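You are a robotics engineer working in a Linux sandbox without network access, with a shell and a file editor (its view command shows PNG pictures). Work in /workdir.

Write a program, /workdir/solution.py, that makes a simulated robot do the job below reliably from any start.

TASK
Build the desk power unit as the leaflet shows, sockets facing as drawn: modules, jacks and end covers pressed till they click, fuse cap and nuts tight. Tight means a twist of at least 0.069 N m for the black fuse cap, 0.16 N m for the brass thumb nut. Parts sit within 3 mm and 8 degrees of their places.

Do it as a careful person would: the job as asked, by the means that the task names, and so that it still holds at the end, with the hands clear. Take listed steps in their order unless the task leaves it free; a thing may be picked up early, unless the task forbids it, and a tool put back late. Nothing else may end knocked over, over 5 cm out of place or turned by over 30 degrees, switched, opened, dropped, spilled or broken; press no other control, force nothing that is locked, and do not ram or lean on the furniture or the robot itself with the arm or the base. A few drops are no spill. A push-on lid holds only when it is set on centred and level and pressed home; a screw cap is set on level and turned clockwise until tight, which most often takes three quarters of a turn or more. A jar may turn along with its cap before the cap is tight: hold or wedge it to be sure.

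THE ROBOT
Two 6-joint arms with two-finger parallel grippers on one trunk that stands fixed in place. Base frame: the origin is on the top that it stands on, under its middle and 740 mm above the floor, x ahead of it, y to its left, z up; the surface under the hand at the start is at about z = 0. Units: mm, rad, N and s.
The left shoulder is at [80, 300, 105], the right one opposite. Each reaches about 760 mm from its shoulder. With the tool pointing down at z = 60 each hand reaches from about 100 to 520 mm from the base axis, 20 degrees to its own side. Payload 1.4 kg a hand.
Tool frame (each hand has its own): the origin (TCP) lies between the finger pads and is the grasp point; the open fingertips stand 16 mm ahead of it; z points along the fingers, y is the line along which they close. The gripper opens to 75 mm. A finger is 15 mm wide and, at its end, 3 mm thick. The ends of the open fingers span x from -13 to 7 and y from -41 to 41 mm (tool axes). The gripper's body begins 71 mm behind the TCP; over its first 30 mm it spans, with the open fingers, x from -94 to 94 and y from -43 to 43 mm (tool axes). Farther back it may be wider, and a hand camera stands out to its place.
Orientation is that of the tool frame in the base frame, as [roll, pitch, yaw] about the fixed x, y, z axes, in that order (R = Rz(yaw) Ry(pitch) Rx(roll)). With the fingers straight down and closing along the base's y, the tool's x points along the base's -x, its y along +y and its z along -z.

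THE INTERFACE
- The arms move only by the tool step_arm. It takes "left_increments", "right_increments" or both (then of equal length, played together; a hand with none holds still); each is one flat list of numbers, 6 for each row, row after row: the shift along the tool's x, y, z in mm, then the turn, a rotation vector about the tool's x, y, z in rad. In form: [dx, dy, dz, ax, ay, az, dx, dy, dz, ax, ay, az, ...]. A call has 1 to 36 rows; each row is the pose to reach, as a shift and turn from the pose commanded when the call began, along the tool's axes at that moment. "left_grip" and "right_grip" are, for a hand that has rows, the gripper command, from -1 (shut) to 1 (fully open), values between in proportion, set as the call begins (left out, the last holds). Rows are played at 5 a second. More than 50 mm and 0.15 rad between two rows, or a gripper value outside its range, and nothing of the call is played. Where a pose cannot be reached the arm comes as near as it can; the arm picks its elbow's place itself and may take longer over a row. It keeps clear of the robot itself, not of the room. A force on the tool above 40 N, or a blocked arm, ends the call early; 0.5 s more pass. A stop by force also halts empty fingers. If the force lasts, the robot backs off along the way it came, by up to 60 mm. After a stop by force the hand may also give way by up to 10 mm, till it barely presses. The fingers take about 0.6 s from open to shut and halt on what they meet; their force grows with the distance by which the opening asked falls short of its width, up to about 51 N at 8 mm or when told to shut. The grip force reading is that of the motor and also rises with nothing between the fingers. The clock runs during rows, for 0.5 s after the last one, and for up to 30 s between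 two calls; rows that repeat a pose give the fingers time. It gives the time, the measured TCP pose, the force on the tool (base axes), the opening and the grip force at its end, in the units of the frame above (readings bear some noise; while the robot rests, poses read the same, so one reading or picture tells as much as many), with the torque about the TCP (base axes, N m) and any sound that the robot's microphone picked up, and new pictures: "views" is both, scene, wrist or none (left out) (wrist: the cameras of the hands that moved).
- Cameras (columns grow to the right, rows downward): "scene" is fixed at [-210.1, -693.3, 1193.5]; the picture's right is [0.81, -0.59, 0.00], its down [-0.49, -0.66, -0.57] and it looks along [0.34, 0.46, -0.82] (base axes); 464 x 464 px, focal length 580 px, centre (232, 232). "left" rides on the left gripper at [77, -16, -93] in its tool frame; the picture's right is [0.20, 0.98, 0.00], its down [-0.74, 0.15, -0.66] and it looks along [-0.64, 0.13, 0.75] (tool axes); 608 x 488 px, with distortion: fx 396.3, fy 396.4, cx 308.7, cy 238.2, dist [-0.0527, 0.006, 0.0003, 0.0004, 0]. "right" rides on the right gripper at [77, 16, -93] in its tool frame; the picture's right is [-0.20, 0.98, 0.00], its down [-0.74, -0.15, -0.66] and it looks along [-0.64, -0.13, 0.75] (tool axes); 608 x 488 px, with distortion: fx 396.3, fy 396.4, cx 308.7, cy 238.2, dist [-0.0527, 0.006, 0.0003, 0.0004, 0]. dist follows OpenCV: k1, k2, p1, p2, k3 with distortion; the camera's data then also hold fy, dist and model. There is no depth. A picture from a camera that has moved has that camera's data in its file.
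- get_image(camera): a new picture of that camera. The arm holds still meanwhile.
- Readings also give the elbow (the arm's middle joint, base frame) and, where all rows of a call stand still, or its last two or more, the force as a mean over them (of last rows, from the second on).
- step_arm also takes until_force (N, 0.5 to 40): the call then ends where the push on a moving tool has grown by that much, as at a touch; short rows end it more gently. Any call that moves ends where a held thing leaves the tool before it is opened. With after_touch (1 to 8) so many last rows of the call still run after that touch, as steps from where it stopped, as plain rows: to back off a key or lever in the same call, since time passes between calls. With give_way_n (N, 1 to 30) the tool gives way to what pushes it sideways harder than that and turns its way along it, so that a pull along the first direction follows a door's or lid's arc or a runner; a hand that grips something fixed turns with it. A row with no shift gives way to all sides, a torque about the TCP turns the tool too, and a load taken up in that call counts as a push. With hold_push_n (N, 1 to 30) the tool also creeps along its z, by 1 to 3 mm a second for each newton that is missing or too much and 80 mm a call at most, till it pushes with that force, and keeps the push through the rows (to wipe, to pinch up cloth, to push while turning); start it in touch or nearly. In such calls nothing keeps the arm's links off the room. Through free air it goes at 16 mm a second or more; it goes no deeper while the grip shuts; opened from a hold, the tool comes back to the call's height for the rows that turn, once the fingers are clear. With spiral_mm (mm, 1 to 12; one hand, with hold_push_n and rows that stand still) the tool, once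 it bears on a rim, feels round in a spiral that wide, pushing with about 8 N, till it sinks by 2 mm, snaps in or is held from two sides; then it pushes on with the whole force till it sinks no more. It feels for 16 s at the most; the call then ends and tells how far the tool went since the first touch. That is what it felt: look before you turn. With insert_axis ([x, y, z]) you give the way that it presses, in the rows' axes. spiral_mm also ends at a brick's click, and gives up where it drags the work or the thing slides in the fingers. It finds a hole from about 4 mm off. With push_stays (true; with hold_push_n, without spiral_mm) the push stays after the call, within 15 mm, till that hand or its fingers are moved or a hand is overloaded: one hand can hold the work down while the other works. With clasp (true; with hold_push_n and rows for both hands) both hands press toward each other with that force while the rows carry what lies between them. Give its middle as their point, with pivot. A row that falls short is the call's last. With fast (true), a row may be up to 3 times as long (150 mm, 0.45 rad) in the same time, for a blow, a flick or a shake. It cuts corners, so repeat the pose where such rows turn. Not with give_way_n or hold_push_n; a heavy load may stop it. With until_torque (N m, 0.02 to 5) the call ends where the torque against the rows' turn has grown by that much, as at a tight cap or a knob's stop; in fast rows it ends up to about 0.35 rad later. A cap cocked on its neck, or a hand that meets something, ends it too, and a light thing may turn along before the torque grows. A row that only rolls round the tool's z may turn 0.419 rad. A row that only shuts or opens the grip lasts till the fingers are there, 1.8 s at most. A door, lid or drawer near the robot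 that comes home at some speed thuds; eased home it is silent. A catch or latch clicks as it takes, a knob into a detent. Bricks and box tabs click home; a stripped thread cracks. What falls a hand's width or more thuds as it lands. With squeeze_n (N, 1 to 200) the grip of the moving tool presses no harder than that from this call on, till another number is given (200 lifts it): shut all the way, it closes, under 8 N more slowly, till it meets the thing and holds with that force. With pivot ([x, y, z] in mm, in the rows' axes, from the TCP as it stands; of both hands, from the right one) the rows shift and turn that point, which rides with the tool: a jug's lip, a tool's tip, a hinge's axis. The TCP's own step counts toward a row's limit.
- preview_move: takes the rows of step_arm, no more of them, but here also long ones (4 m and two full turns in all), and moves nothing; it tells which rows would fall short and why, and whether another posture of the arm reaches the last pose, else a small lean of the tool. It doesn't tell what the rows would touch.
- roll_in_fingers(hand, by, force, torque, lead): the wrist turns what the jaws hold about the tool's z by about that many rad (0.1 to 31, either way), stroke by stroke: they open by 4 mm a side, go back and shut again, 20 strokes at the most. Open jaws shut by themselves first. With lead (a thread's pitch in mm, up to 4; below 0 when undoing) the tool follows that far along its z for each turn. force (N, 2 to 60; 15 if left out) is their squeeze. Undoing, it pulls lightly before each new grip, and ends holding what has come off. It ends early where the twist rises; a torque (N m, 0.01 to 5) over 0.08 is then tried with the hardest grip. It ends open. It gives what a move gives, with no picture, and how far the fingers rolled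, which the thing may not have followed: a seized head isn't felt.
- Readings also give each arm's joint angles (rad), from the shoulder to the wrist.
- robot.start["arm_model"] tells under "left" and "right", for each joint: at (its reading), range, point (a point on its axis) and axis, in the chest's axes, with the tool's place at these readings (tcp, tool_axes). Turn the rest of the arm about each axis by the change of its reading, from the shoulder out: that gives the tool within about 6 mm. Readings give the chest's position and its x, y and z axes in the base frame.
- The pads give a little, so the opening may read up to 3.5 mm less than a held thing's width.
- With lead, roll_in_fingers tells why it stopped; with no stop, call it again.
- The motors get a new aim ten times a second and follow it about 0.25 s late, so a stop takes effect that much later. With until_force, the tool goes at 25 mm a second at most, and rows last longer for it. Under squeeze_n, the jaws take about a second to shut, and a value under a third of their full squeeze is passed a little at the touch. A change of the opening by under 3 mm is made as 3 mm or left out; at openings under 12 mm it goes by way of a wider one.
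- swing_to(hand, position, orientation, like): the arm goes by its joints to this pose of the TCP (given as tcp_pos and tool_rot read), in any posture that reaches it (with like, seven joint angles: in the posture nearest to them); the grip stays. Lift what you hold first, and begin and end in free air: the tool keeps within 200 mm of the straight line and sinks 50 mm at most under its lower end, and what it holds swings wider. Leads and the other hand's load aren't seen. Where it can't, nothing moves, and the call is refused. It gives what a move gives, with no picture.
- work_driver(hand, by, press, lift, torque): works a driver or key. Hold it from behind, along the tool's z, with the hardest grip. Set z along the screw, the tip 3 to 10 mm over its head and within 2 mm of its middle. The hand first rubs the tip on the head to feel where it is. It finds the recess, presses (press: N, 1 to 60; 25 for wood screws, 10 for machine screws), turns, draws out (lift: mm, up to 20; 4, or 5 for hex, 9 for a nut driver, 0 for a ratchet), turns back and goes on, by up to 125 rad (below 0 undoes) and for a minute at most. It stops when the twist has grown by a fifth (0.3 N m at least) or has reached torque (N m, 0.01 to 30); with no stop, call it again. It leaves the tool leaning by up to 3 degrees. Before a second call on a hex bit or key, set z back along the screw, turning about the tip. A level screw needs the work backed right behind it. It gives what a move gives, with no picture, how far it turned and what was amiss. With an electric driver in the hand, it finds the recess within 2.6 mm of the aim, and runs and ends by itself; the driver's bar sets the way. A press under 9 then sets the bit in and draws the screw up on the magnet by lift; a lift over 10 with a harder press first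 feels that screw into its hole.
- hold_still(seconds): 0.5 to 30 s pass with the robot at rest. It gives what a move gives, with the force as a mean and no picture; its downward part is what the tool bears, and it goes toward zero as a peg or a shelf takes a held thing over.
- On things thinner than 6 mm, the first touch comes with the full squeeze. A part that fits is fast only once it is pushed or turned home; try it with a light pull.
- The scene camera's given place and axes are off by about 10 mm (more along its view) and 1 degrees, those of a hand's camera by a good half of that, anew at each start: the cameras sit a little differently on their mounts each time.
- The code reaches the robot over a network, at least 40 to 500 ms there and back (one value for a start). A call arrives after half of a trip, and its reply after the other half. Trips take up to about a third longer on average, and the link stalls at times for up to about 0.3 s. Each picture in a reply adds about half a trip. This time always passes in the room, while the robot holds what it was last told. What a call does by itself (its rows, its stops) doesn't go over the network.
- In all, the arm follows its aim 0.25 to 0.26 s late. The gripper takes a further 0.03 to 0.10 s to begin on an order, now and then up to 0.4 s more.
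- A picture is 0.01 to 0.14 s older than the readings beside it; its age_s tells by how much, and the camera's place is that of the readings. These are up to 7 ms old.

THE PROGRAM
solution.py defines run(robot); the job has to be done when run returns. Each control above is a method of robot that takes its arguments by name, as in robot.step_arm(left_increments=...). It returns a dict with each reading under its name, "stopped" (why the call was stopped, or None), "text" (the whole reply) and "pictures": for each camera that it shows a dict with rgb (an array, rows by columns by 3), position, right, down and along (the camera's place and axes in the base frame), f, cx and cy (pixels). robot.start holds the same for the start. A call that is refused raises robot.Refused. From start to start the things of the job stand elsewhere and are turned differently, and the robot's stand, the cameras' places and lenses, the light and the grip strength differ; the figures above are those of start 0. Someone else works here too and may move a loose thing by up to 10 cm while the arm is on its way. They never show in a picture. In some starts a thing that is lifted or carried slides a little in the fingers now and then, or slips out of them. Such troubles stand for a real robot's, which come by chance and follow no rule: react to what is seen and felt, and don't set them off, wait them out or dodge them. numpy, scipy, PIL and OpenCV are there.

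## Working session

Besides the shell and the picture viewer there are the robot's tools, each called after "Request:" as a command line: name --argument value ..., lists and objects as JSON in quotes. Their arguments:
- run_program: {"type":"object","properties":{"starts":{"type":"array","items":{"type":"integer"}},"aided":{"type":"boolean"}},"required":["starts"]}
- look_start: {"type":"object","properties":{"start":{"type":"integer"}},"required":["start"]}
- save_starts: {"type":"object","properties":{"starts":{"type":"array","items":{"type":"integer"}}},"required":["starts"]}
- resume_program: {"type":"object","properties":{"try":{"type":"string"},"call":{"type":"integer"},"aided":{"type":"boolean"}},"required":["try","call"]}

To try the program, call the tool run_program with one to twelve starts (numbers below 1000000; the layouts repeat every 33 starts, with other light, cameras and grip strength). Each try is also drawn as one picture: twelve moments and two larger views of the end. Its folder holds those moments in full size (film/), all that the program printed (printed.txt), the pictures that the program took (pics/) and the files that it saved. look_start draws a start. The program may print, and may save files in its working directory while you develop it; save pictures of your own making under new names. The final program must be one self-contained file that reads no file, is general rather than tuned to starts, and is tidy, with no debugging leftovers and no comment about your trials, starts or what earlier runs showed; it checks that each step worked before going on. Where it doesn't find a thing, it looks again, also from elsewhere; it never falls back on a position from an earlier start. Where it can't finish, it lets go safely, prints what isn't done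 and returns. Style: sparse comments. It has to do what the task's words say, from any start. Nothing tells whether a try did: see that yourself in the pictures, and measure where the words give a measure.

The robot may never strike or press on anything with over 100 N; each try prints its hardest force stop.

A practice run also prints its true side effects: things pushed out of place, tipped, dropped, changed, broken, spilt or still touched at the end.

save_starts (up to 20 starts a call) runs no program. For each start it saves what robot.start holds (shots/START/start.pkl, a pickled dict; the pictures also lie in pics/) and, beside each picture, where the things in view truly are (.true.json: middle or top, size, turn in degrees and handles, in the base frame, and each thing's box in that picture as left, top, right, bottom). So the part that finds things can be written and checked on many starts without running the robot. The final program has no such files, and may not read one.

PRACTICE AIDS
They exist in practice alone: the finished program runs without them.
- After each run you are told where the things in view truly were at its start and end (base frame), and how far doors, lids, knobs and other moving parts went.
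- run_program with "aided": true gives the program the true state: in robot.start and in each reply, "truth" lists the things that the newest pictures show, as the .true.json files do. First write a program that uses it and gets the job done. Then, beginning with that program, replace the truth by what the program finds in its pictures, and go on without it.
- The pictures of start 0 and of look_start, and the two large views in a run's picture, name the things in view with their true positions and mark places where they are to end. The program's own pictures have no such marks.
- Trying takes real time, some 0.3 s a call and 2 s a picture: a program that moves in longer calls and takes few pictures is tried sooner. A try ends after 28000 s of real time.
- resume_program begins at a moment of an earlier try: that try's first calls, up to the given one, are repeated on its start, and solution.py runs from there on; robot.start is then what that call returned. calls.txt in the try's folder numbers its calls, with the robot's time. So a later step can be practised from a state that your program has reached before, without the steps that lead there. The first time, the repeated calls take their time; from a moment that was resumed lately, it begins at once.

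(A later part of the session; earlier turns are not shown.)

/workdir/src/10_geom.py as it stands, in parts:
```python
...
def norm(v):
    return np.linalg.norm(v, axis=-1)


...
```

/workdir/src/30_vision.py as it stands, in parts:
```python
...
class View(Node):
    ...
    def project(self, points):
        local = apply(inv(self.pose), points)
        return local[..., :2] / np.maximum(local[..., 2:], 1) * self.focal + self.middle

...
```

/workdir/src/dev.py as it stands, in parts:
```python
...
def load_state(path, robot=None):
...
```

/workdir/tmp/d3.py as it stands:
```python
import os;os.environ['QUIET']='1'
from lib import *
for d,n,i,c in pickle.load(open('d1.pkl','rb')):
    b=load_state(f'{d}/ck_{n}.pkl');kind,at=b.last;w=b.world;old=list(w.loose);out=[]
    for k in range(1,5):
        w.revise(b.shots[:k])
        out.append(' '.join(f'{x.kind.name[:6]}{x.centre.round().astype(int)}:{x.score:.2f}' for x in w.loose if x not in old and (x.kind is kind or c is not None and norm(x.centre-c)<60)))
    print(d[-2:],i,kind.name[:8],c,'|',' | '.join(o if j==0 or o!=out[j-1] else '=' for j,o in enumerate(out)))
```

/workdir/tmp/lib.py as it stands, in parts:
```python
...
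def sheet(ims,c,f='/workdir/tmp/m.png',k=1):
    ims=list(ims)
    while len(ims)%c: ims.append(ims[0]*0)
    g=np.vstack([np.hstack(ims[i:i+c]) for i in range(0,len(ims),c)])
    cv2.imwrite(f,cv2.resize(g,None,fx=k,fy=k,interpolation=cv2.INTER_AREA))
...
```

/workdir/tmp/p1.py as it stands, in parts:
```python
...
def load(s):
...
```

```bash
cd /workdir && cat src/65_moves.py src/70_route.py src/dev.py
```

```text
# ---------------------------------------------------------------- moving and looking

CRUISE = 85.


class Mover:
    """Takes the hands about without touching anything, and keeps the world up to date from their pictures."""

    def __init__(self, robot):
        self.rig, self.world, self.dice = Rig(robot), World(), np.random.default_rng(0)

    def play(self, arm, rows, gap=None, views=None, **options):
        for first in range(0, len(rows), 36):
            if views and first + 36 >= len(rows):
                options['views'] = views
            stopped = self.rig.step({arm: rows[first:first + 36]}, gap, **options)
            if stopped:
                raise Failed(stopped)

    def wait(self, arm, rows=1, gap=None, **options):
        self.play(arm, [arm.command] * rows, gap, **options)

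    def lowest(self, arm, q):
        points, radii = arm.spheres(q, arm.gap)
        low = (points[..., 2] - radii).min(1)
        if arm.held:
            loads = arm.tools(q) @ arm.hold
            low = np.minimum(low, (loads[:, 2, :3] @ arm.held.shape.points.T).min(1) + loads[:, 2, 3])
        return low

    def way(self, arm, goal):
        """Joint readings from here to the goal: up, across and down."""
        ends = np.array([arm.joints, goal])
        up, down = (arm.solve(arm.raised(tool, CRUISE - low))[0] for tool, low in zip(arm.tools(ends), self.lowest(arm, ends)))
        need = min(self.world.room(arm, np.array([up, down]), arm.gap).min() - 0.5, ROOMY)
        ways, costs = [], []
        for spread in np.linspace(0, 1, 150):
            shares = np.sort(self.dice.uniform(-0.3, 1.3, (2, 6)).clip(0, 1), 0) if spread else np.c_[[1 / 3, 2 / 3]]
            vias = up + (down - up) * shares + spread * self.dice.normal((0, -0.2, 0, 0, 0, 0), 0.35)
            way = np.vstack([np.linspace(a, b, 10) for a, b in itertools.pairwise([up, *vias.clip(*LIMITS * 0.98), down])])
            room = min(self.world.room(arm, way, arm.gap).min(), self.lowest(arm, way).min() - 55)
            if room >= min(need, 2):
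                ways.append(way)
                costs.append(np.abs(np.diff(way, axis=0)).max(1).sum() + max(need - room, 0) / 2)
            if room >= need and (not spread or len(ways) > 5):
                break
        if not ways:
            raise Failed(f'the {arm.side} arm has no free way')
        return np.r_[np.linspace(ends[0], up, 4), ways[np.argmin(costs)], np.linspace(down, goal, 4)]

    def travel(self, arm, tool, gap=None, views=None):
        """Takes the hand to a pose. If it meets something, it backs off and keeps away from there in future."""
        arm.slack = np.zeros(6)
        way = self.way(arm, inverse(arm.side, arm.aim(tool))[0])
        rows = paced([arm.command, *forward(arm.side, way[1:])])
        try:
            self.play(arm, rows + rows[-1:], gap, views)
            if apart(arm.read, arm.command, 100) > 16:
                raise Failed(f'the {arm.side} hand fell short')
        except Failed as trouble:
            if 'held thing' not in str(trouble):
                arm.bumps += [arm.joints, way[-1]]
                back = way[np.argmin(norm(way - arm.joints))::-1][:5]
                self.rig.step({arm: paced([arm.command, *forward(arm.side, back)])})
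            raise
        finally:
            arm.trim(np.interp(apart(arm.read, arm.command, 100), (1, 4), (0.2, 1)))

    def park(self, arm):
        if not arm.parked:
            self.travel(arm, arm.rest)

    def picture(self, arm):
        if arm.side not in self.rig.reply['pictures']:
            self.wait(arm, views='wrist')
        view = arm.view()
        if arm.tone is not None:
            label(view, arm.tone)
        return view

    def outlooks(self, arm, spots, weights):
        """Free poses from which the hand sees these spots well, the best first, each after its worth."""
        q = self.dice.uniform((-1.6, -0.8, 0.9, 0.5, -1.1, -1.95), (1.6, 0.9, 2.4, 1.48, 1.1, 1.95), (5000, 6))
        eyes = arm.tools(q) @ arm.mount
        good = np.flatnonzero((eyes[:, 2, 2] < -0.72) & (np.abs(eyes[:, 2, 3] - 300) < 90))
        good = good[self.lowest(arm, q[good]) > CRUISE]
        good = good[self.world.room(arm, q[good], 0) > 10][:300]
        worth = []
        for eye in eyes[good]:
            arm.blind.place(eye)
            worth.append(weights @ (sharpness(spots - eye[:3, 3]) * arm.blind.label_at(arm.blind.project(spots))))
        worth = worth / (1 + 0.08 * np.abs(q[good] - arm.joints).max(1))
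        return [(worth[i], arm, arm.tools(q[good[i]])) for i in np.argsort(-worth)[:4]]

    def scout(self, weights, arms, least=0.):
        """Takes the picture that shows most of the weighted spots, if it is worth that much."""
        wanted = weights > 0.02 * weights.max()
        choices = [choice for arm in arms for choice in self.outlooks(arm, SPOTS[wanted], weights[wanted])]
        for worth, arm, tool in sorted(choices, key=lambda choice: -choice[0]):
            if worth < least:
                return None
            try:
                self.travel(arm, tool, 0, 'wrist')
                return self.picture(arm)
            except Failed as trouble:
                print('looking from elsewhere:', trouble)
        raise Failed('no place to look from')

    def get_bearings(self):
        """Looks round from above the near part of the top, and learns the cameras' seats and the arms' errors."""
        rig, world, views = self.rig, self.world, []
        shots = {arm: [(rig.reply['pictures'][arm.side], arm.gap)] for arm in rig.arms}
        for gap in OPEN / 2, 0:
            rig.step({arm: [arm.read] * 4 for arm in rig.arms}, gap, views='wrist')
            for arm in rig.arms:
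                shots[arm].append((rig.reply['pictures'][arm.side], arm.gap))
        for arm in rig.arms:
            arm.blind = View(shots[arm][0][0], arm.mount)
            fingers = [(shape, np.eye(4)) for shape in (FINGERS[-1].shape, FINGERS[1].shape, PALM)]
            arm.blind.labels = np.pad(~arm.blind.cover(fingers, 14)[14:-14, 14:-14], 14)
            self.park(arm)
        for arm in rig.arms:
            own, before = [], world.seen.copy()
            for _ in range(6):
                weights = 0.35 ** (world.seen - 0.7 * before) * np.interp(at_cells(world.inside, SPOTS), (-250, 0), (0.1, 1))
                own.append(self.scout(weights * (SPOTS[:, 0] > 60), [arm]))
                own[-1].labels = np.uint8(arm.blind.labels)
                world.note(own[-1])
                shots[arm] = (shots[arm] + [(rig.reply['pictures'][arm.side], arm.gap)])[:5]
            self.park(arm)
            seat_camera(arm, shots[arm], own)
            arm.tone = top_tone(own)
            for view in own:
                label(view, arm.tone)
                arm.anchor(view, SLACK, learn=True)
            views += own
        match_blobs(views)
        for view in views:
            view.place(view.pose)
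        world.built = [b for b in [find_long(HOUSING, views, [])] if b]
        frame = [b for b in [find_long(FRAME, views, world.built)] if b]
        for most, reaches in (1, (12, 6, 3)), (3, (6, 3)):
            world.chart(views)
            world.loose = frame + discover(views, views, world.built + frame, world.on_top, most)
            calibrate(views, world.bodies, reaches)
            world.votes[:] = 0
        world.chart(views)
        world.seen[:] = 0
        for view in views:
            world.note(view)
        return views

    def survey(self):
        world, views = self.world, self.get_bearings()
        for _ in range(16):
            view = self.scout(world.interest(), self.rig.arms, 0 if any(world.short_of(k) for k in LOOSE) else 25)
            if not view:
                break
            views.append(view)
            world.locate(views[-1])
            world.chart(views[-1:])
            world.revise(views)
            world.note(views[-1])
        calibrate(views, world.bodies, (6, 3))
        world.votes[:] = 0
        world.chart(views)
        for view, body in itertools.product(views, world.lying(COVER)):
            orient(view, body, world.bodies)
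        return views


# ---------------------------------------------------------------- choosing grasps

NEVER, NOTCH = 99., 7.5 * DEG
NUDGES = grid((0, -4, 4, -9, 9, -15, 15, -22, 22), (0, -NOTCH / 3, NOTCH / 3), (0, -0.17, 0.17)).reshape(-1, 3)
ROUND_NUDGES = grid((0, 1.3, 2.6, 4), (0, -NOTCH / 3, NOTCH / 3), np.arange(24) * 15 * DEG).reshape(-1, 3)
SOLE = SPHERES[np.unique(np.argmax(Rotation.random(600, 0).apply(UP) @ SPHERES[:, :3].T + SPHERES[:, 3], 1))]


class Grasps:
    """All ways to hold a kind of part: tool poses in its frame with the fingertips just far enough over it."""

    def __init__(self, kind):
        shape, rows = kind.shape, []
        wide = shape.points[np.abs(shape.points[:, 1]) > shape.high[1] - 0.01, 2]
        low, high = np.r_[shape.low[:2], max(wide.min(), kind.grip)], np.r_[shape.high[:2], wide.max()]
        for axis, sign, angle in itertools.product(kind.axes, BOTH, np.arange(48) * NOTCH):
            y = sign * np.eye(3)[axis]
            z = rot(y * angle) @ (np.eye(3)[0] if axis == 2 else -UP)
            centre = np.where(y, shape.centre, (low + high) / 2)
            entry = np.min((high - low) / 2 / (np.abs(z) + 1e-6))
            bite = np.clip(0.75 * entry, min(8.5, entry + 2), 13)
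            at = pose(np.c_[np.cross(y, z), y, z], centre + (bite - entry - TIP) * z)
            if kind is FUSE and abs(z[0]) > 0.7:
                beyond = apply(at, [(-11, 0, TIP), (7, 0, TIP)])[:, 0] * np.sign(z[0])
                at = shift((1.6 - beyond.max()) * np.sign(z[0])) @ at
            rows.append((at, (shape.high - shape.low)[axis], max(min(2 * entry - 1, 22) - bite, 0) * (not kind.round)))
        self.poses, self.widths, self.deeper = (np.array(column) for column in zip(*rows))
        numbers = np.arange(len(rows)).reshape(-1, 48)
        self.akin = np.array([np.roll(numbers, notch, 1).ravel() for notch in (0, -1, 1)]).T


def headroom(tools, widths):
    """How far the hand is above the top."""
    heights = tools[:, 2, :3] @ SOLE[:, :3].T + np.outer(tools[:, 2, 1] * widths / 2, SOLE[:, 4]) - SOLE[:, 3]
    return heights.min(1) + tools[:, 2, 3]


def strain(arm, tools, widths, world=None, ignore=()):
    """How unwelcome each tool pose is, counted in set-downs; without a world only reach and the top count."""
    costs, widths = np.full(len(tools), NEVER, np.float32), np.broadcast_to(widths, len(tools))
    q, margin = arm.solve(tools)
    good = np.flatnonzero((margin > 0.02) & (np.abs(tools[:, 2, 1]) < 0.17) & (tools[:, 2, 0] < 0.87))
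    margin = np.minimum(margin[good], arm.solve(shift(z=12) @ tools[good])[1] + 0.02)
    above = headroom(tools[good], widths[good])
    costs[good] = np.where((margin > 0.02) & (above > 0.8), np.interp(margin, (0.02, 0.08, 0.2), (1.5, 0.25, 0))
                           + np.interp(above, (0.8, 2, 4), (1.5, 0.15, 0)) + 0.3 * (1 - tools[good, 2, 2] ** 2), NEVER)
    good = np.flatnonzero(costs < NEVER)
    if world and len(good):
        room = world.room(arm, q[good], widths[good], ignore, parked=True)
        costs[good] += np.interp(room, (0, 0.5, 2.5, 5, ROOMY), (NEVER, 4, 0.6, 0.2, 0))
    return costs


class Route:
    """The cheapest chains of grasps and set-downs that bring a part to one of its goals."""

    def __init__(self, world, arms, body, goals, lean):
        self.world, self.arms, self.body, self.goals, self.lean = world, arms, body, goals, lean
        kind = body.kind
        self.grasps, self.tipping = Grasps(kind), 1. if kind is FUSE else 0.25
        self.final = np.array([np.min([self.closing(arm, goal @ self.grasps.poses, self.grasps.widths) for goal in goals], 0)
                               for arm in arms])
        places, fees = [], []
        for (spot, room), rest in itertools.product(self.spots(), kind.rests):
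            alike = len(kind.twins) if abs(rest[2, 2]) > 0.9 and not kind.round else 1
            for yaw in spins(12)[:12 // alike]:
                places.append(shift(*spot) @ yaw @ rest)
                fees.append(1 + 6 / room + 1.5 * (kind is FUSE)
                            + (rest[2, 2] < 0.9) * (2 if kind.round else 0.2 + 0.3 * (abs(rest[2, 0]) < 0.9)))
        self.places, self.fees, self.checked = np.array(places), np.float32(fees), np.zeros(len(places), bool)
        self.costs = np.array([self.at(place @ self.grasps.poses) for place in places])

    def spots(self):
        """Free spots of the top, well spread over the arms' reach, each with the room round the part."""
        world, found, room = self.world, [], self.world.openness(SPOTS, self.body)
        reach = from_shoulders(SPOTS)
        for count, off in [(8, reach.max(0) - 380)] + [(6, np.abs(r - 310) - 70) for r in reach]:
            worth = np.where((room > 10) & (at_cells(world.top, SPOTS) > 0) & (SPOTS[:, 0] > 110),
                             np.minimum(room, 70) - 0.5 * np.maximum(off, 0), -1e3)
            for _ in range(count):
                best = np.argmax(worth)
                found += [(SPOTS[best], room[best])] * int(worth[best] > -1e3)
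                worth[norm(SPOTS - SPOTS[best]) < 65] = -1e3
        return found or [(np.zeros(3), 1e-3)]

    def closing(self, arm, tools, widths):
        lean = np.arccos(np.clip(-tools[:, 2, 2], -1, 1))
        costs = strain(arm, np.where((lean < 2.2 * self.lean)[:, None, None], tools, np.eye(4)), widths, self.world, [self.body])
        return costs + (lean / self.lean) ** 2

    def at(self, tools, world=None):
        """The strain of each arm with each grasp, given the tool poses that these come to."""
        costs = np.full((len(self.arms), len(tools)), NEVER, np.float32)
        level = (np.abs(tools[:, 2, 1]) < 0.17) & (tools[:, 2, 2] < -0.4)
        costs[:, level] = [strain(arm, tools[level], self.grasps.widths[level], world, [self.body]) for arm in self.arms]
        return costs

    def solve(self, choose):
        """Calls `choose` with the cost to go from each place and from each grasp, till its whole chain is checked.

        A part may be set down tipped by one notch; it then rights itself.
        """
        akin, tipping = self.grasps.akin, self.tipping * np.array([0, 1, 1])
        while True:
            held = self.final
            for _ in range(4):
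                onward = (self.costs + held).min((1, 2)) + self.fees + np.float32(0.25) * ~self.checked
                held = np.float32(np.minimum(self.final, ((self.costs + onward[:, None, None]).min(0)[:, akin] + tipping).min(2)))
            cost, choice, place, grasp = choose(onward, held)
            chain = []
            while len(chain) < 5:
                if place is not None:
                    chain.append(place)
                    grasp = np.unravel_index(np.argmin(self.costs[place] + held), held.shape)
                if self.final[grasp] <= held[grasp] + 1e-4:
                    break
                place = np.argmin((self.costs[:, grasp[0], akin[grasp[1]]] + tipping).min(1) + onward)
< truncated lines 289-291 >
...].all():
                return cost, choice, chain
            for place in chain:
                if not self.checked[place]:
                    self.costs[place] = self.at(self.places[place] @ self.grasps.poses, self.world)
                    self.checked[place] = True

    def nudged(self, slide, tilt, skew):
        """The tool poses of all grasps, slid, tilted and skewed, and the strain of each. On round parts they slide up."""
        body, shape = self.body, self.body.shape
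        grasps, half = self.grasps.poses @ about((0, 0, TIP), turn(y=tilt)), shape.high - shape.centre
        if body.kind.round:
            tools, fee = shift(z=slide) @ body.pose @ turn(z=skew) @ grasps, 0.6 * slide
        else:
            tools, fee = body.pose @ grasps, 0.15 * abs(slide) + 15 * abs(skew)
            tools[:, :3, 3] += slide * np.cross(tools[:, :3, 1], UP)
            tools = about(body.centre, turn(z=skew)) @ tools
        depth = -outside(np.abs((inv(body.pose) @ tools @ (-1, 0, TIP - 3, 1))[:, :3] - shape.centre) - half)
        return tools, self.at(tools, self.world) + NEVER * (depth < 3) * (body.kind is not FUSE) + fee + 6 * abs(tilt)

    def first_grasp(self, used, most):
        """The arm, the grasp and the width with which to take the part from where it lies; rather none used before."""
        def choose(_, held):
            grasp = np.unravel_index(np.argmin(here + held), held.shape)
            return (here + held)[grasp], grasp, None, grasp

        nudges = ROUND_NUDGES if self.body.kind.round else NUDGES
        tools, ways = (np.array(column) for column in zip(*(self.nudged(*nudge) for nudge in nudges)))
        for arm, grasp in used:
            ways[:, self.arms.index(arm)] += np.exp(-6 * ((tools - self.body.pose @ grasp)[..., :3, :3] ** 2).sum((2, 3)))
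        here = ways.min(0)
        cost, (a, g), chain = self.solve(choose)
        if cost > most:
            raise Failed(f'the {self.body.kind.name} lies too awkwardly to be taken')
        arm, width, grasp = self.arms[a], self.grasps.widths[g], inv(self.body.pose) @ tools[np.argmin(ways[:, a, g]), g]
        grasps = np.array([grasp @ shift(z=z) for z in np.arange(0, self.grasps.deeper[g] + 0.1)])
        costs = sum(strain(arm, place @ grasps, width, self.world, [self.body])
                    for place in [self.body.pose, *self.places[chain[:1]]])
        if not chain:
            costs += np.min([self.closing(arm, goal @ grasps, width) for goal in self.goals], 0)
        return arm, grasps[np.argmin(costs - 0.06 * np.arange(len(grasps)))], width

    def tipped(self, hold, notch):
        """All places, with the part tipped about the line along which the fingers close."""
        shape = self.body.shape
        poses = self.places @ about(shape.centre, turn(*hold[1, :3] * notch * NOTCH))
        poses[:, 2, 3] = -(poses[:, 2, :3] @ shape.points.T).min(1)
        return poses

    def next_place(self, arm, width):
        """As this arm now holds the part: the number of its goal, or else where to set it down and how it will lie."""
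        def choose(onward, _):
            for _ in range(300):
                best = np.unravel_index(np.argmin(there + onward), there.shape)
                if sure[best]:
                    break
                there[best] += strain(arm, tools[best][None], width, self.world, [self.body])[0] - bare[best]
                sure[best] = True
            best = np.unravel_index(np.argmin(there + onward + NEVER * ~sure), there.shape)
            return (there + onward)[best], best, best[1], None

        if self.body.kind.round:
            holds = arm.hold @ turn(z=np.arctan2(-arm.hold[1, 0], arm.hold[1, 1])) @ spins(2)
            arm.hold = holds[np.argmin(holds[:, 2, :3] @ self.body.kind.rests[1][2, :3])]
        direct = self.closing(arm, self.goals @ inv(arm.hold), width)
        if direct.min() > 1.2:
            notches = np.arange(-5, 6)
            poses = np.array([self.tipped(arm.hold, notch) for notch in notches])
            tools = poses @ inv(arm.hold)
            bare = np.array([strain(arm, row, width) for row in tools])
            there, sure = bare + self.tipping * np.abs(notches)[:, None] ** 3, np.zeros(bare.shape, bool)
            try:
                cost, best, _ = self.solve(choose)
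                if cost < direct.min() - 0.3:
                    return None, (poses[best], self.places[best[1]])
            except Failed:
                if direct.min() >= NEVER:
                    raise
        return np.argmin(direct), None




# ================= development harness
import pickle, time, os, sys, traceback, glob, resource
cv2.setNumThreads(1)
np.set_printoptions(precision=2, suppress=True, linewidth=200)
_G = globals()
def _named():
    d = {}
    for n, v in list(_G.items()):
        if isinstance(v, type) and v.__module__ == Kind.__module__: d['c' + n] = v
    ks = LOOSE + [HOUSING, FRAME, STAND, FUSE]
    for k in ks: d['k' + k.name] = k; d['s' + k.name] = k.shape
    for s in BOTH: d[f'kf{s}'] = FINGERS[s]; d[f'sf{s}'] = FINGERS[s].shape
    for i, s in enumerate([PALM, HAND] + LINKS): d[f'sx{i}'] = s
    d["cc"] = Builder
    return d
def save_state(obj, path):
    ids = {id(v): n for n, v in _named().items()}
    class P(pickle.Pickler):
        def persistent_id(self, o): return 'robot' if isinstance(o, (Tap, Replay)) else ids.get(id(o))
    import gzip
    with gzip.open(path, 'wb', 1) as f: P(f).dump(obj)
def load_state(path, robot=None):
    d = _named(); d['robot'] = robot
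    class U(pickle.Unpickler):
        def persistent_load(self, n): return d[n]
    import gzip
    b = U(gzip.open(path, 'rb')).load()
    b.__class__ = Builder
    for o, d in [(b, dict(origin=None, used=[], block_tries=3, width=0, lost=False, needed_fit=.6)), (b.rig, dict(clicks=0)), (b.world, dict(unit_fit=1))] + [(a, dict(bumps=[], shut=True, command=a.read, hand=SPHERES * (1, -np.sign(BASES[a.side][1]), 1, 1, -np.sign(BASES[a.side][1])))) for a in b.rig.arms] + [(x, dict(certainty=0, score=0)) for x in b.world.bodies]:
        for k, v in d.items(): o.__dict__.setdefault(k, v)
    if not hasattr(b.world, 'far'): b.world.chart([])
    return b
def pack(r):
    r = dict(r); r['pictures'] = {k: dict(p, rgb=cv2.imencode('.png', np.uint8(p['rgb']))[1]) for k, p in r.get('pictures', {}).items()}
    return r
def unpack(r):
    r = dict(r); r['pictures'] = {k: dict(p, rgb=cv2.imdecode(p['rgb'], 1)) for k, p in r['pictures'].items()}
    return r
def read_log(folder):
    L = []
    with open(folder + '/log.pkl', 'rb') as f:
        try:
            while True: L.append(pickle.load(f))
        except EOFError: return L
USUAL = ('time_s', 'left_', 'right_', 'left joints', 'right joints', 'chest ', 'picture', 'stops so far', 'truth', 'hardest press')
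class Tap:
    def __init__(s, robot, n=0):
        s.robot, s.start, s.n, s.Refused = robot, robot.start, n, robot.Refused
        s.f = open('log.pkl', 'wb'); pickle.dump((n, 'start', {}, pack(s.start)), s.f)
    def __getattr__(s, name):
        def call(**kw):
            try: r = getattr(s.robot, name)(**kw)
            except s.Refused as e:
                print('REFUSED', name, e); raise
            s.n += 1; pickle.dump((s.n, name, kw, pack(r)), s.f); s.f.flush()
            odd = [l for l in r['text'].split('\n') if not l.startswith(USUAL) and l.strip()]
            if odd: print(f'   [{s.n}]', ' | '.join(odd)[:400])
            return r
        return call
class Replay:
    class Refused(Exception): pass
    class End(BaseException): pass
    def __init__(s, folder, n=None, last=1e9):
        s.L = {e[0]: e for e in read_log(folder)}; s.n = min(s.L) if n is None else n; s.start = unpack(s.L[s.n][3]); s.last = last
    def __getattr__(s, name):
        def call(**kw):
            s.n += 1
            if s.n not in s.L or s.n > s.last: raise s.End()
            return unpack(s.L[s.n][3])
        return call
def draw(view, traces, k=1, text=''):
    im = (255 * np.clip(view.rgb[..., ::-1] / 230, 0, 1) ** .7).astype(np.uint8)
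    im = cv2.resize(im, None, fx=k, fy=k, interpolation=cv2.INTER_CUBIC)
    for t in traces:
        px = view.project(apply(t.body.pose, t.points)); tr = t.match(.9)[1] if hasattr(t, 'found') else np.ones(len(px))
        for p, w in zip(px, tr): cv2.circle(im, tuple(int(v) for v in ((p + .5) * k - .5) * 16), 14, (0, 255, 0) if w > .5 else (0, 0, 255), -1, cv2.LINE_AA, 4)
    im = im[::-1, ::-1].copy(); cv2.putText(im, text, (4, 16), 0, .5, (0, 255, 255), 1)
    return im
def tw(M): return to_twist(M) * [1, 1, 1, 57.3, 57.3, 57.3]
def checkpoint(b, tag=''):
    if isinstance(b.rig.robot, Tap):
        save_state(b, f'ck_{b.rig.robot.n}.pkl')
    print(f'== checkpoint {b.rig.robot.n} {tag} t={b.rig.reply["time_s"]} cpu={time.process_time():.0f} mem={resource.getrusage(0).ru_maxrss // 1024}')
def resume(robot):
    """the state saved at the moment that robot.start shows"""
    best = None
    for f in sorted(glob.glob(open('/workdir/tmp/resume.txt').read().strip())):
        b = load_state(f); r = b.rig.reply
        d = sum(np.abs(np.array(r[k]) - robot.start[k]).sum() for k in ('left_tcp_pos', 'right_tcp_pos', 'time_s'))
        if best is None or d < best[0]: best = d, f, b
    d, f, b = best
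    print('resume', f, round(d, 1))
    b.rig.robot = Tap(robot, int(f.split('_')[-1][:-4])); b.rig.reply = robot.start
    for a in b.rig.arms:
        if not hasattr(a, 'command'): a.command = a.read
    return b
def _wrap(cls, name, after):
    f = getattr(cls, name)
    def g(self, *a, **k):
        pre = after(self, *a, **k); next(pre)
        r = f(self, *a, **k)
        try: pre.send(r)
        except StopIteration: pass
        return r
    setattr(cls, name, g)
def _n(arm): return arm.rig.robot.n
def snap(view, bodies, tag):
    if not isinstance(view.arm.rig.robot, Tap) and not os.environ.get('SNAP'): return
    hand = view.hand; view.hand = [h for h in hand if not any(h[0] is b.shape for b in bodies)]
    T = [t for t in (Trace(view, b, bodies) for b in in_sight(view, bodies, 400)) if len(t.edge) > 3]
    for t in T: t.search(3)
    view.hand = hand
    cv2.imwrite(os.environ.get('SNAP', '') + f'v{_n(view.arm):03d}.jpg', draw(view, T, text=f'{_n(view.arm)} {tag}'), [1, 88])
def _look(self, arm):
    yield_ = yield
    print(f'  {_n(arm)} look {arm.side[0]} slack', (arm.slack * [1, 1, 1, 57, 57, 57]).round(1), f'unit {self.world.unit_fit:.2f}', tw(self.world.built[0].pose)[[0, 1, 5]].round(1))
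    snap(yield_, self.world.bodies + [arm.held] * bool(arm.held), 'look')
def _load(self, arm, view):
    h = arm.hold; yield
    c = shift(*arm.held.shape.centre); d = tw(arm.hold @ inv(h)); d[:3] = (arm.hold @ c - h @ c)[:3, 3]
    print(f'  {_n(arm)} load gap {arm.gap - self.width:.1f} sup {arm.held.score:.2f} moved', d)
    if sys._getframe(2).f_code.co_name != 'look': snap(view, self.world.bodies + [arm.held], 'load')
def _glide(self, arm, *tools, **k):
    yield
    r = self.rig.reply
    print(f'  {_n(arm)} glide', arm.tool[:3, 3].round(1), 'miss', (arm.tool - tools[-1])[:3, 3].round(1), tw(arm.tool @ inv(tools[-1]))[3:].round(1), 'F', r[arm.side + '_wrist_force'])
def _wait(self, arm, *a, **k):
    t = arm.tool; yield
    r = self.rig.reply
    print(f'  {_n(arm)} wait', a, k, 'moved', (arm.tool - t)[:3, 3].round(1), 'gap', arm.gap, r[arm.side + '_gripper_force'], 'F', r[arm.side + '_wrist_force'])
def _inspect(self, body, view):
    p = body.pose; r = yield
    print(f'  {_n(view.arm)} inspect {body.kind.name}', r, tw(inv(p) @ body.pose), self.world.loose[-1].kind.name, round(self.world.loose[-1].score, 2))
def _solve(self, choose):
    self.cost, _, self.chain = yield
def _drag(self, body):
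    print(' DRAG', body.kind.name, body.centre.round()); yield
def _first(self, *a):
    r = yield; t = self.body.pose @ r[1]
    print(f' take {self.body.kind.name} at', self.body.centre.round(), f'up {self.body.pose[2, 2]:.1f} {r[0].side} tilt {np.arcsin(t[2, 0]) / DEG:.0f} w {r[2]:.0f} cost {self.cost:.1f} via', [self.places[p][:2, 3].round().tolist() for p in self.chain])
def _put(self, arm, tipped, place):
    print(' put', place[:3, 3].round(), f'up {place[2, 2]:.1f} tipped {apart(tipped, place, 573) / 10:.0f} tilt {np.arcsin((tipped @ inv(arm.hold))[2, 0]) / DEG:.0f}'); yield
def _height(self, arm, step):
    body = self.world.built[-1]; r = yield
    print(f'  {_n(arm)} HEIGHT {body.kind.name}', np.round(r, 1), 'sup', round(body.score, 2), 'slack', (arm.slack * [1, 1, 1, 57, 57, 57]).round(1), f'unit {self.world.unit_fit:.2f}', tw(self.world.built[0].pose)[[0, 1, 5]].round(1))
    v = self.picture(arm); snap(v, self.world.bodies, 'height')
def _sight(self, arm, step):
    r = yield; d = inv(self.seat(step)) @ arm.tool @ arm.hold
    print(f'  {_n(arm)} sight', d[:3, 3].round(1), 'tilt', (d[:2, 2] / DEG).round(1))
def _twist(self, arm, tools, torque):
    q = arm.joints[5]; r = yield
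    print(f'  {_n(arm)} twist arc {4 * len(tools)} tq {torque:.2f} turned {(arm.joints[5] - q) / DEG:.0f}', r, 'M', arm.reading('moment'), 'F', arm.reading('wrist_force'), 'lag', tw(inv(arm.command) @ arm.read).round(1))
def _revise(self, views):
    old = list(self.loose); yield
    ch = [f'{s}{b.kind.name}{b.centre.round()}' for s, A, B in (('-', old, self.loose), ('+', self.loose, old)) for b in A if b not in B]
    if ch: print(f'  {_n(views[-1].arm)} REVISE', *ch)
def _travel(self, arm, tool, *a, **k):
    yield
    print(f'  {_n(arm)} travel {arm.side[0]}', arm.tool[:3, 3].round(), 'miss', (arm.tool - tool)[:3, 3].round(1))
def summary(b):
    w = b.world
    print('short', [(k.name, w.short_of(k)) for k in LOOSE + [FRAME, HOUSING] if w.short_of(k)])
def go(b, last=20):
    """the job from where the state stands"""
    try:
        for i in range(max(len(b.world.built) - 1, 0), last):
            print(f'#### STEP {i} {STEPS[i].kind.name}')
            b.install(STEPS[i]); checkpoint(b, f'step {i}')
            if os.path.exists('/workdir/tmp/stop'): break
    except Failed as e:
        print('GIVING UP', e)
    finally:
        b.withdraw()
        print('END built', len(b.world.built) - 1, f't={b.rig.reply["time_s"]}')
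if not os.environ.get('QUIET'):
    for _c, _nn, _f in ((Handler, 'look', _look), (Handler, 'see_load', _load), (Handler, 'glide', _glide), (Mover, 'wait', _wait), (Handler, 'inspect', _inspect),
                    (Route, 'first_grasp', _first), (Route, 'solve', _solve), (Handler, 'drag', _drag), (Builder, 'sight', _sight), (Builder, 'twist', _twist), (World, 'revise', _revise), (Mover, 'travel', _travel), (Handler, 'put', _put), (Builder, 'height', _height)): _wrap(_c, _nn, _f)
    del _c
class Log:
    def __enter__(s): s.out = sys.stdout; sys.stdout = open('trace.txt', 'w', buffering=1)
    def __exit__(s, *e):
        if e[0]: traceback.print_exc(file=sys.stdout); print(repr(e[1]), file=s.out)
        sys.stdout = s.out; return True
```

```bash
cd /workdir && cat src/10_geom.py | head -70; nproc; free -g | head -2; df -h . | tail -1; cd tmp; time python3 d3.py
```

```text
"""Builds the desk power unit with two arms and their hand cameras.

The hands survey the top, and every part is found by fitting its edges to the pictures. A part is set down and
taken again until it hangs upright from a hand that reaches its place, and is then guided in by sight.
"""
import contextlib
import itertools
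import re

import cv2
import numpy as np
from scipy import ndimage
from scipy.spatial import ConvexHull
from scipy.spatial.distance import cdist
from scipy.spatial.transform import Rotation

DEG = np.pi / 180
UP = np.array([0., 0, 1])
DOWN = np.diag([-1., 1, -1])


class Failed(Exception):
    """A step did not work out."""


# ---------------------------------------------------------------- geometry

def rot(vector):
    return cv2.Rodrigues(np.array(vector, float))[0]


def rotvec(R):
    return Rotation.from_matrix(R).as_rotvec()


def pose(R=None, p=(0, 0, 0)):
    M = np.eye(4)
    if R is not None:
        M[:3, :3] = R
    M[:3, 3] = p
    return M


def shift(x=0., y=0., z=0.):
    return pose(p=(x, y, z))


def turn(x=0., y=0., z=0.):
    return pose(rot((x, y, z)))


def about(point, M):
    return shift(*point) @ M @ shift(*-np.array(point))


def inv(M):
    return pose(M[:3, :3].T, -M[:3, :3].T @ M[:3, 3])


def apply(M, points):
    return np.asarray(points, float) @ M[:3, :3].T + M[:3, 3]


def from_twist(t):
    return pose(rot(t[3:]), t[:3])


def to_twist(M):
    return np.r_[M[:3, 3], rotvec(M[:3, :3])]

2
               total        used        free      shared  buff/cache   available
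Mem:               3           0           3           0           0           3
/dev/vda        252G   11G   71G  13% /
t1 3 white so [343. 350.  22.] | white [342 351  22]:1.09 | = | = | =
t1 6 charger  [178. 101.  11.] |  | charge[175 101  11]:0.90 | = | =
21 1 fuse mod [ 94. 172.  11.] |  | = | = | =
21 7 data mod [ 221. -116.   20.] |  | fuse c[245 -78  10]:0.70 | = | =
22 18 end cove None | end co[216 232   9]:1.13 | = | = | =
23 10 green ja [192. -35.  16.] |  | green [190 -35  16]:1.07 | = | =
23 12 purple j [342.  87.  16.] | fuse c[341  89  10]:0.60 | purple[340  88  16]:0.87 | = | =
23 14 fuse cap [295. 272.  56.] |  | = | = | =
23 17 thumb nu None | thumb [348 -51  12]:0.74 | thumb [349 -52  12]:0.85 | = | =
23 18 end cove None | end co[260 430  19]:1.25 | = | = | =
24 1 fuse mod [341. 128.  18.] |  | = | = | =
24 7 data mod [ 334. -169.   33.] |  | = | = | =
26 4 white so [338. 236.  31.] | white [338 237  22]:0.98 | = | = | =
27 1 fuse mod [207.  92.  12.] |  | fuse m[206  86  11]:1.23 | = | =
27 4 white so [349. 175.  20.] | white [349 174  20]:1.26 | = | = | =
29 9 blue jac [342. 192.   8.] | blue j[343 193   8]:1.18 | blue j[343 193   8]:1.26 | = | =
29 12 purple j [ 115. -148.    8.] |  | = | purple[ 113 -146    8]:0.96 | =
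29 17 thumb nu None |  | thumb [375  23  12]:0.69 | = | =
29 18 end cove None |  | = | = | end co[249 473   9]:1.07
31 3 white so [334. 137.  34.] |  | = | = | =
31 6 charger  [384. 137.  20.] |  | = | = | =
32 4 white so [339. 211.  22.] |  | white [337 211  22]:0.84 | = | =
32 7 data mod [275. -54.  48.] |  | = | = | =
real	0m24.769s
user	0m24.539s
sys	0m0.156s
```

```bash
cd /workdir/tmp && cat > d4.py <<'E'
import os;os.environ['QUIET']='1'
from lib import *
ims=[]
for d,n,i,c in pickle.load(open('d1.pkl','rb')):
    if (d[-2:],i) not in [('23',14),('24',1),('24',7),('31',3),('31',6),('32',7),('26',4)]: continue
    b=load_state(f'{d}/ck_{n}.pkl');kind,at=b.last
    for v in b.shots:
        p=v.project(c);im=(255*np.clip(v.rgb[...,::-1]/230,0,1)**.7).astype(np.uint8)
        k=norm(c-v.eye)/300*1.25
        M=np.array([[-k,0,80+k*p[0]],[0,-k,80+k*p[1]]])
        im=cv2.warpAffine(im,M,(160,160),flags=cv2.INTER_CUBIC);cv2.putText(im,f'{d[-2:]}:{i} {norm(c-v.eye):.0f}',(2,12),0,.4,(0,255,255),1);ims.append(im)
sheet(ims,8,k=1.2)
E
python3 d4.py
```

```text
(no output)
```

View /workdir/tmp/m.png

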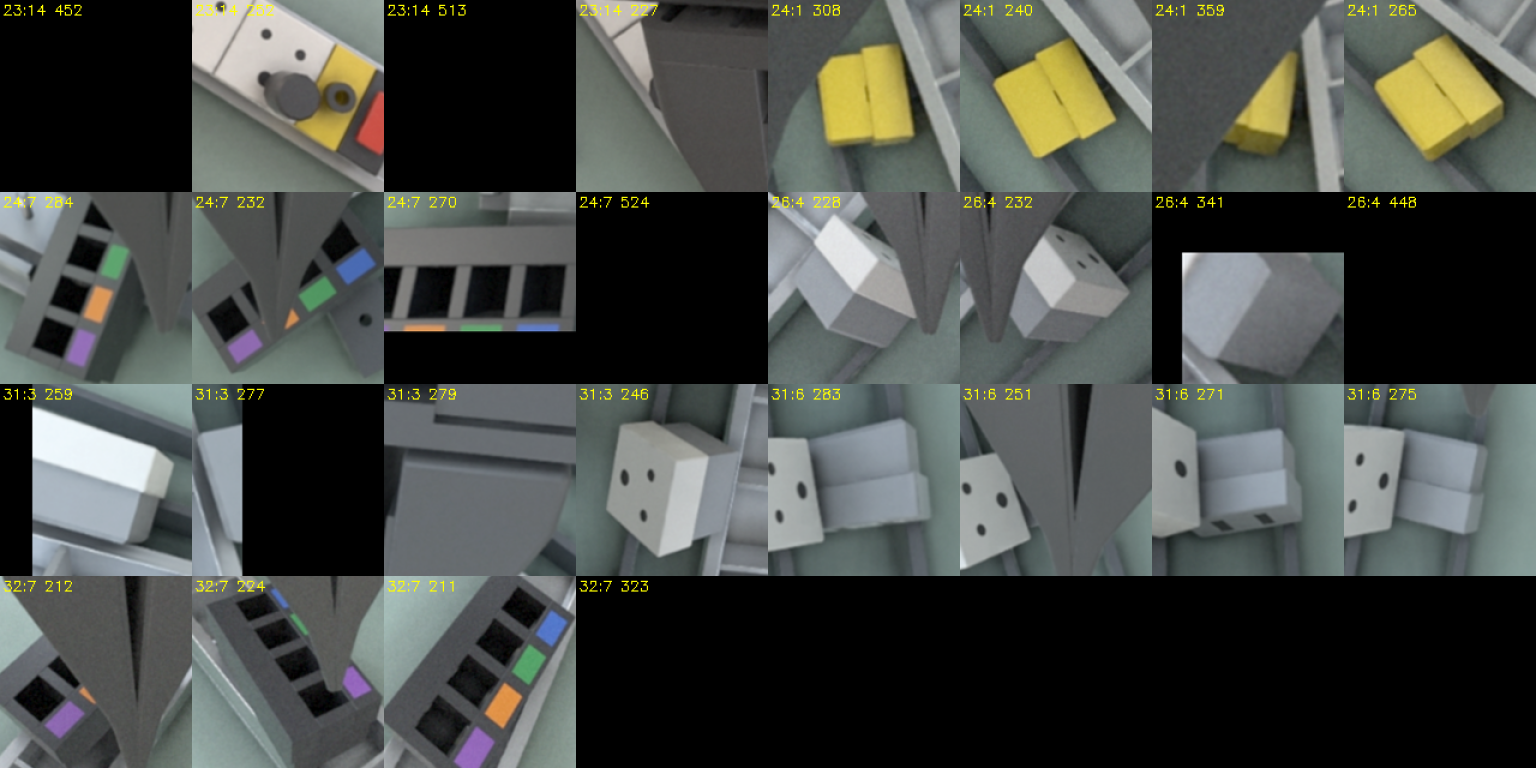

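```bash
cd /workdir && sed -n 70,100p src/10_geom.py && ls runs/047_start24 | head -20 && tail -c 1500 runs/047_start24/printed.txt; cat tmp/d1.py 2>/dev/null | head -30
```

```text
def adjoint(M):
    A = np.zeros((6, 6))
    A[:3, :3] = A[3:, 3:] = M[:3, :3]
    A[:3, 3:] = np.cross(M[:3, 3], M[:3, :3].T).T
    return A


def norm(v):
    return np.linalg.norm(v, axis=-1)


def unit(v):
    return v / np.maximum(norm(v), 1e-9)[..., None]


def outside(beyond):
    """The distance from a box, given how far beyond its faces a point lies along each axis."""
    return norm(np.maximum(beyond, 0)) + np.minimum(beyond.max(-1), 0)


def between(A, B, share):
    return pose(A[:3, :3] @ rot(rotvec(A[:3, :3].T @ B[:3, :3]) * share), A[:3, 3] + (B[:3, 3] - A[:3, 3]) * share)


def apart(A, B, lever=30.):
    return norm(to_twist(inv(A) @ B) * (1, 1, 1, lever, lever, lever))


def nearest(poses, M):
calls.txt
ck_108.pkl
ck_23.pkl
ck_71.pkl
film
film.png
log.pkl
pics
printed.txt
solution.py
trace.txt
v025.jpg
v029.jpg
v030.jpg
v035.jpg
v040.jpg
v041.jpg
v042.jpg
v043.jpg
v044.jpg
import os;os.environ['QUIET']='1'
from lib import *
import re
ims=[];cases=[]
for d in sorted(glob.glob('/workdir/runs/047*')):
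    T=open(d+'/trace.txt').read();L=None
    for n,i in re.findall(r'== checkpoint (\d+) drop (\d+)',T):
        b=load_state(f'{d}/ck_{n}.pkl');kind,at=b.last
        L=L or {e[0]:e[3] for e in read_log(d)}
        known=[x.centre for x in b.world.loose]
        tr=[o for k in range(int(n)-6,int(n)+1) for o in L[k].get('truth',[]) if kind.name.split()[0] in o['name'] and kind.name.split()[-1] in o['name']]
        tr=[o for o in tr if not any(norm(np.array(o['centre'])-x.centre)<14 for x in b.world.bodies)]
        c=min((np.array(o['centre']) for o in tr),key=lambda c:norm(c-at[:3,3]),default=None)
        cases.append((d,int(n),int(i),c))
        p=at[:3,3]*(1,1,0) if c is None else c
        v=min(b.shots,key=lambda v:norm(v.eye-p)+1e3*(v.label_at(v.project(p))==0))
        px=v.project(p).astype(int);im=np.pad((255*np.clip(v.rgb[...,::-1]/230,0,1)**.7).astype(np.uint8),((400,400),(400,400),(0,0)))
        px=np.clip(px,-250,[850,730]);im=im[px[1]+300:px[1]+500,px[0]+300:px[0]+500][::-1,::-1].copy()
        cv2.putText(im,f'{d[-2:]}:{i} {kind.name[:7]} {c if c is None else c[2]:}',(2,12),0,.42,(0,255,255),1)
        cv2.putText(im,f'{at[:3,3].round()}',(2,194),0,.42,(0,255,255),1);ims.append(im)
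pickle.dump(cases,open('d1.pkl','wb'));sheet(ims,7)
```

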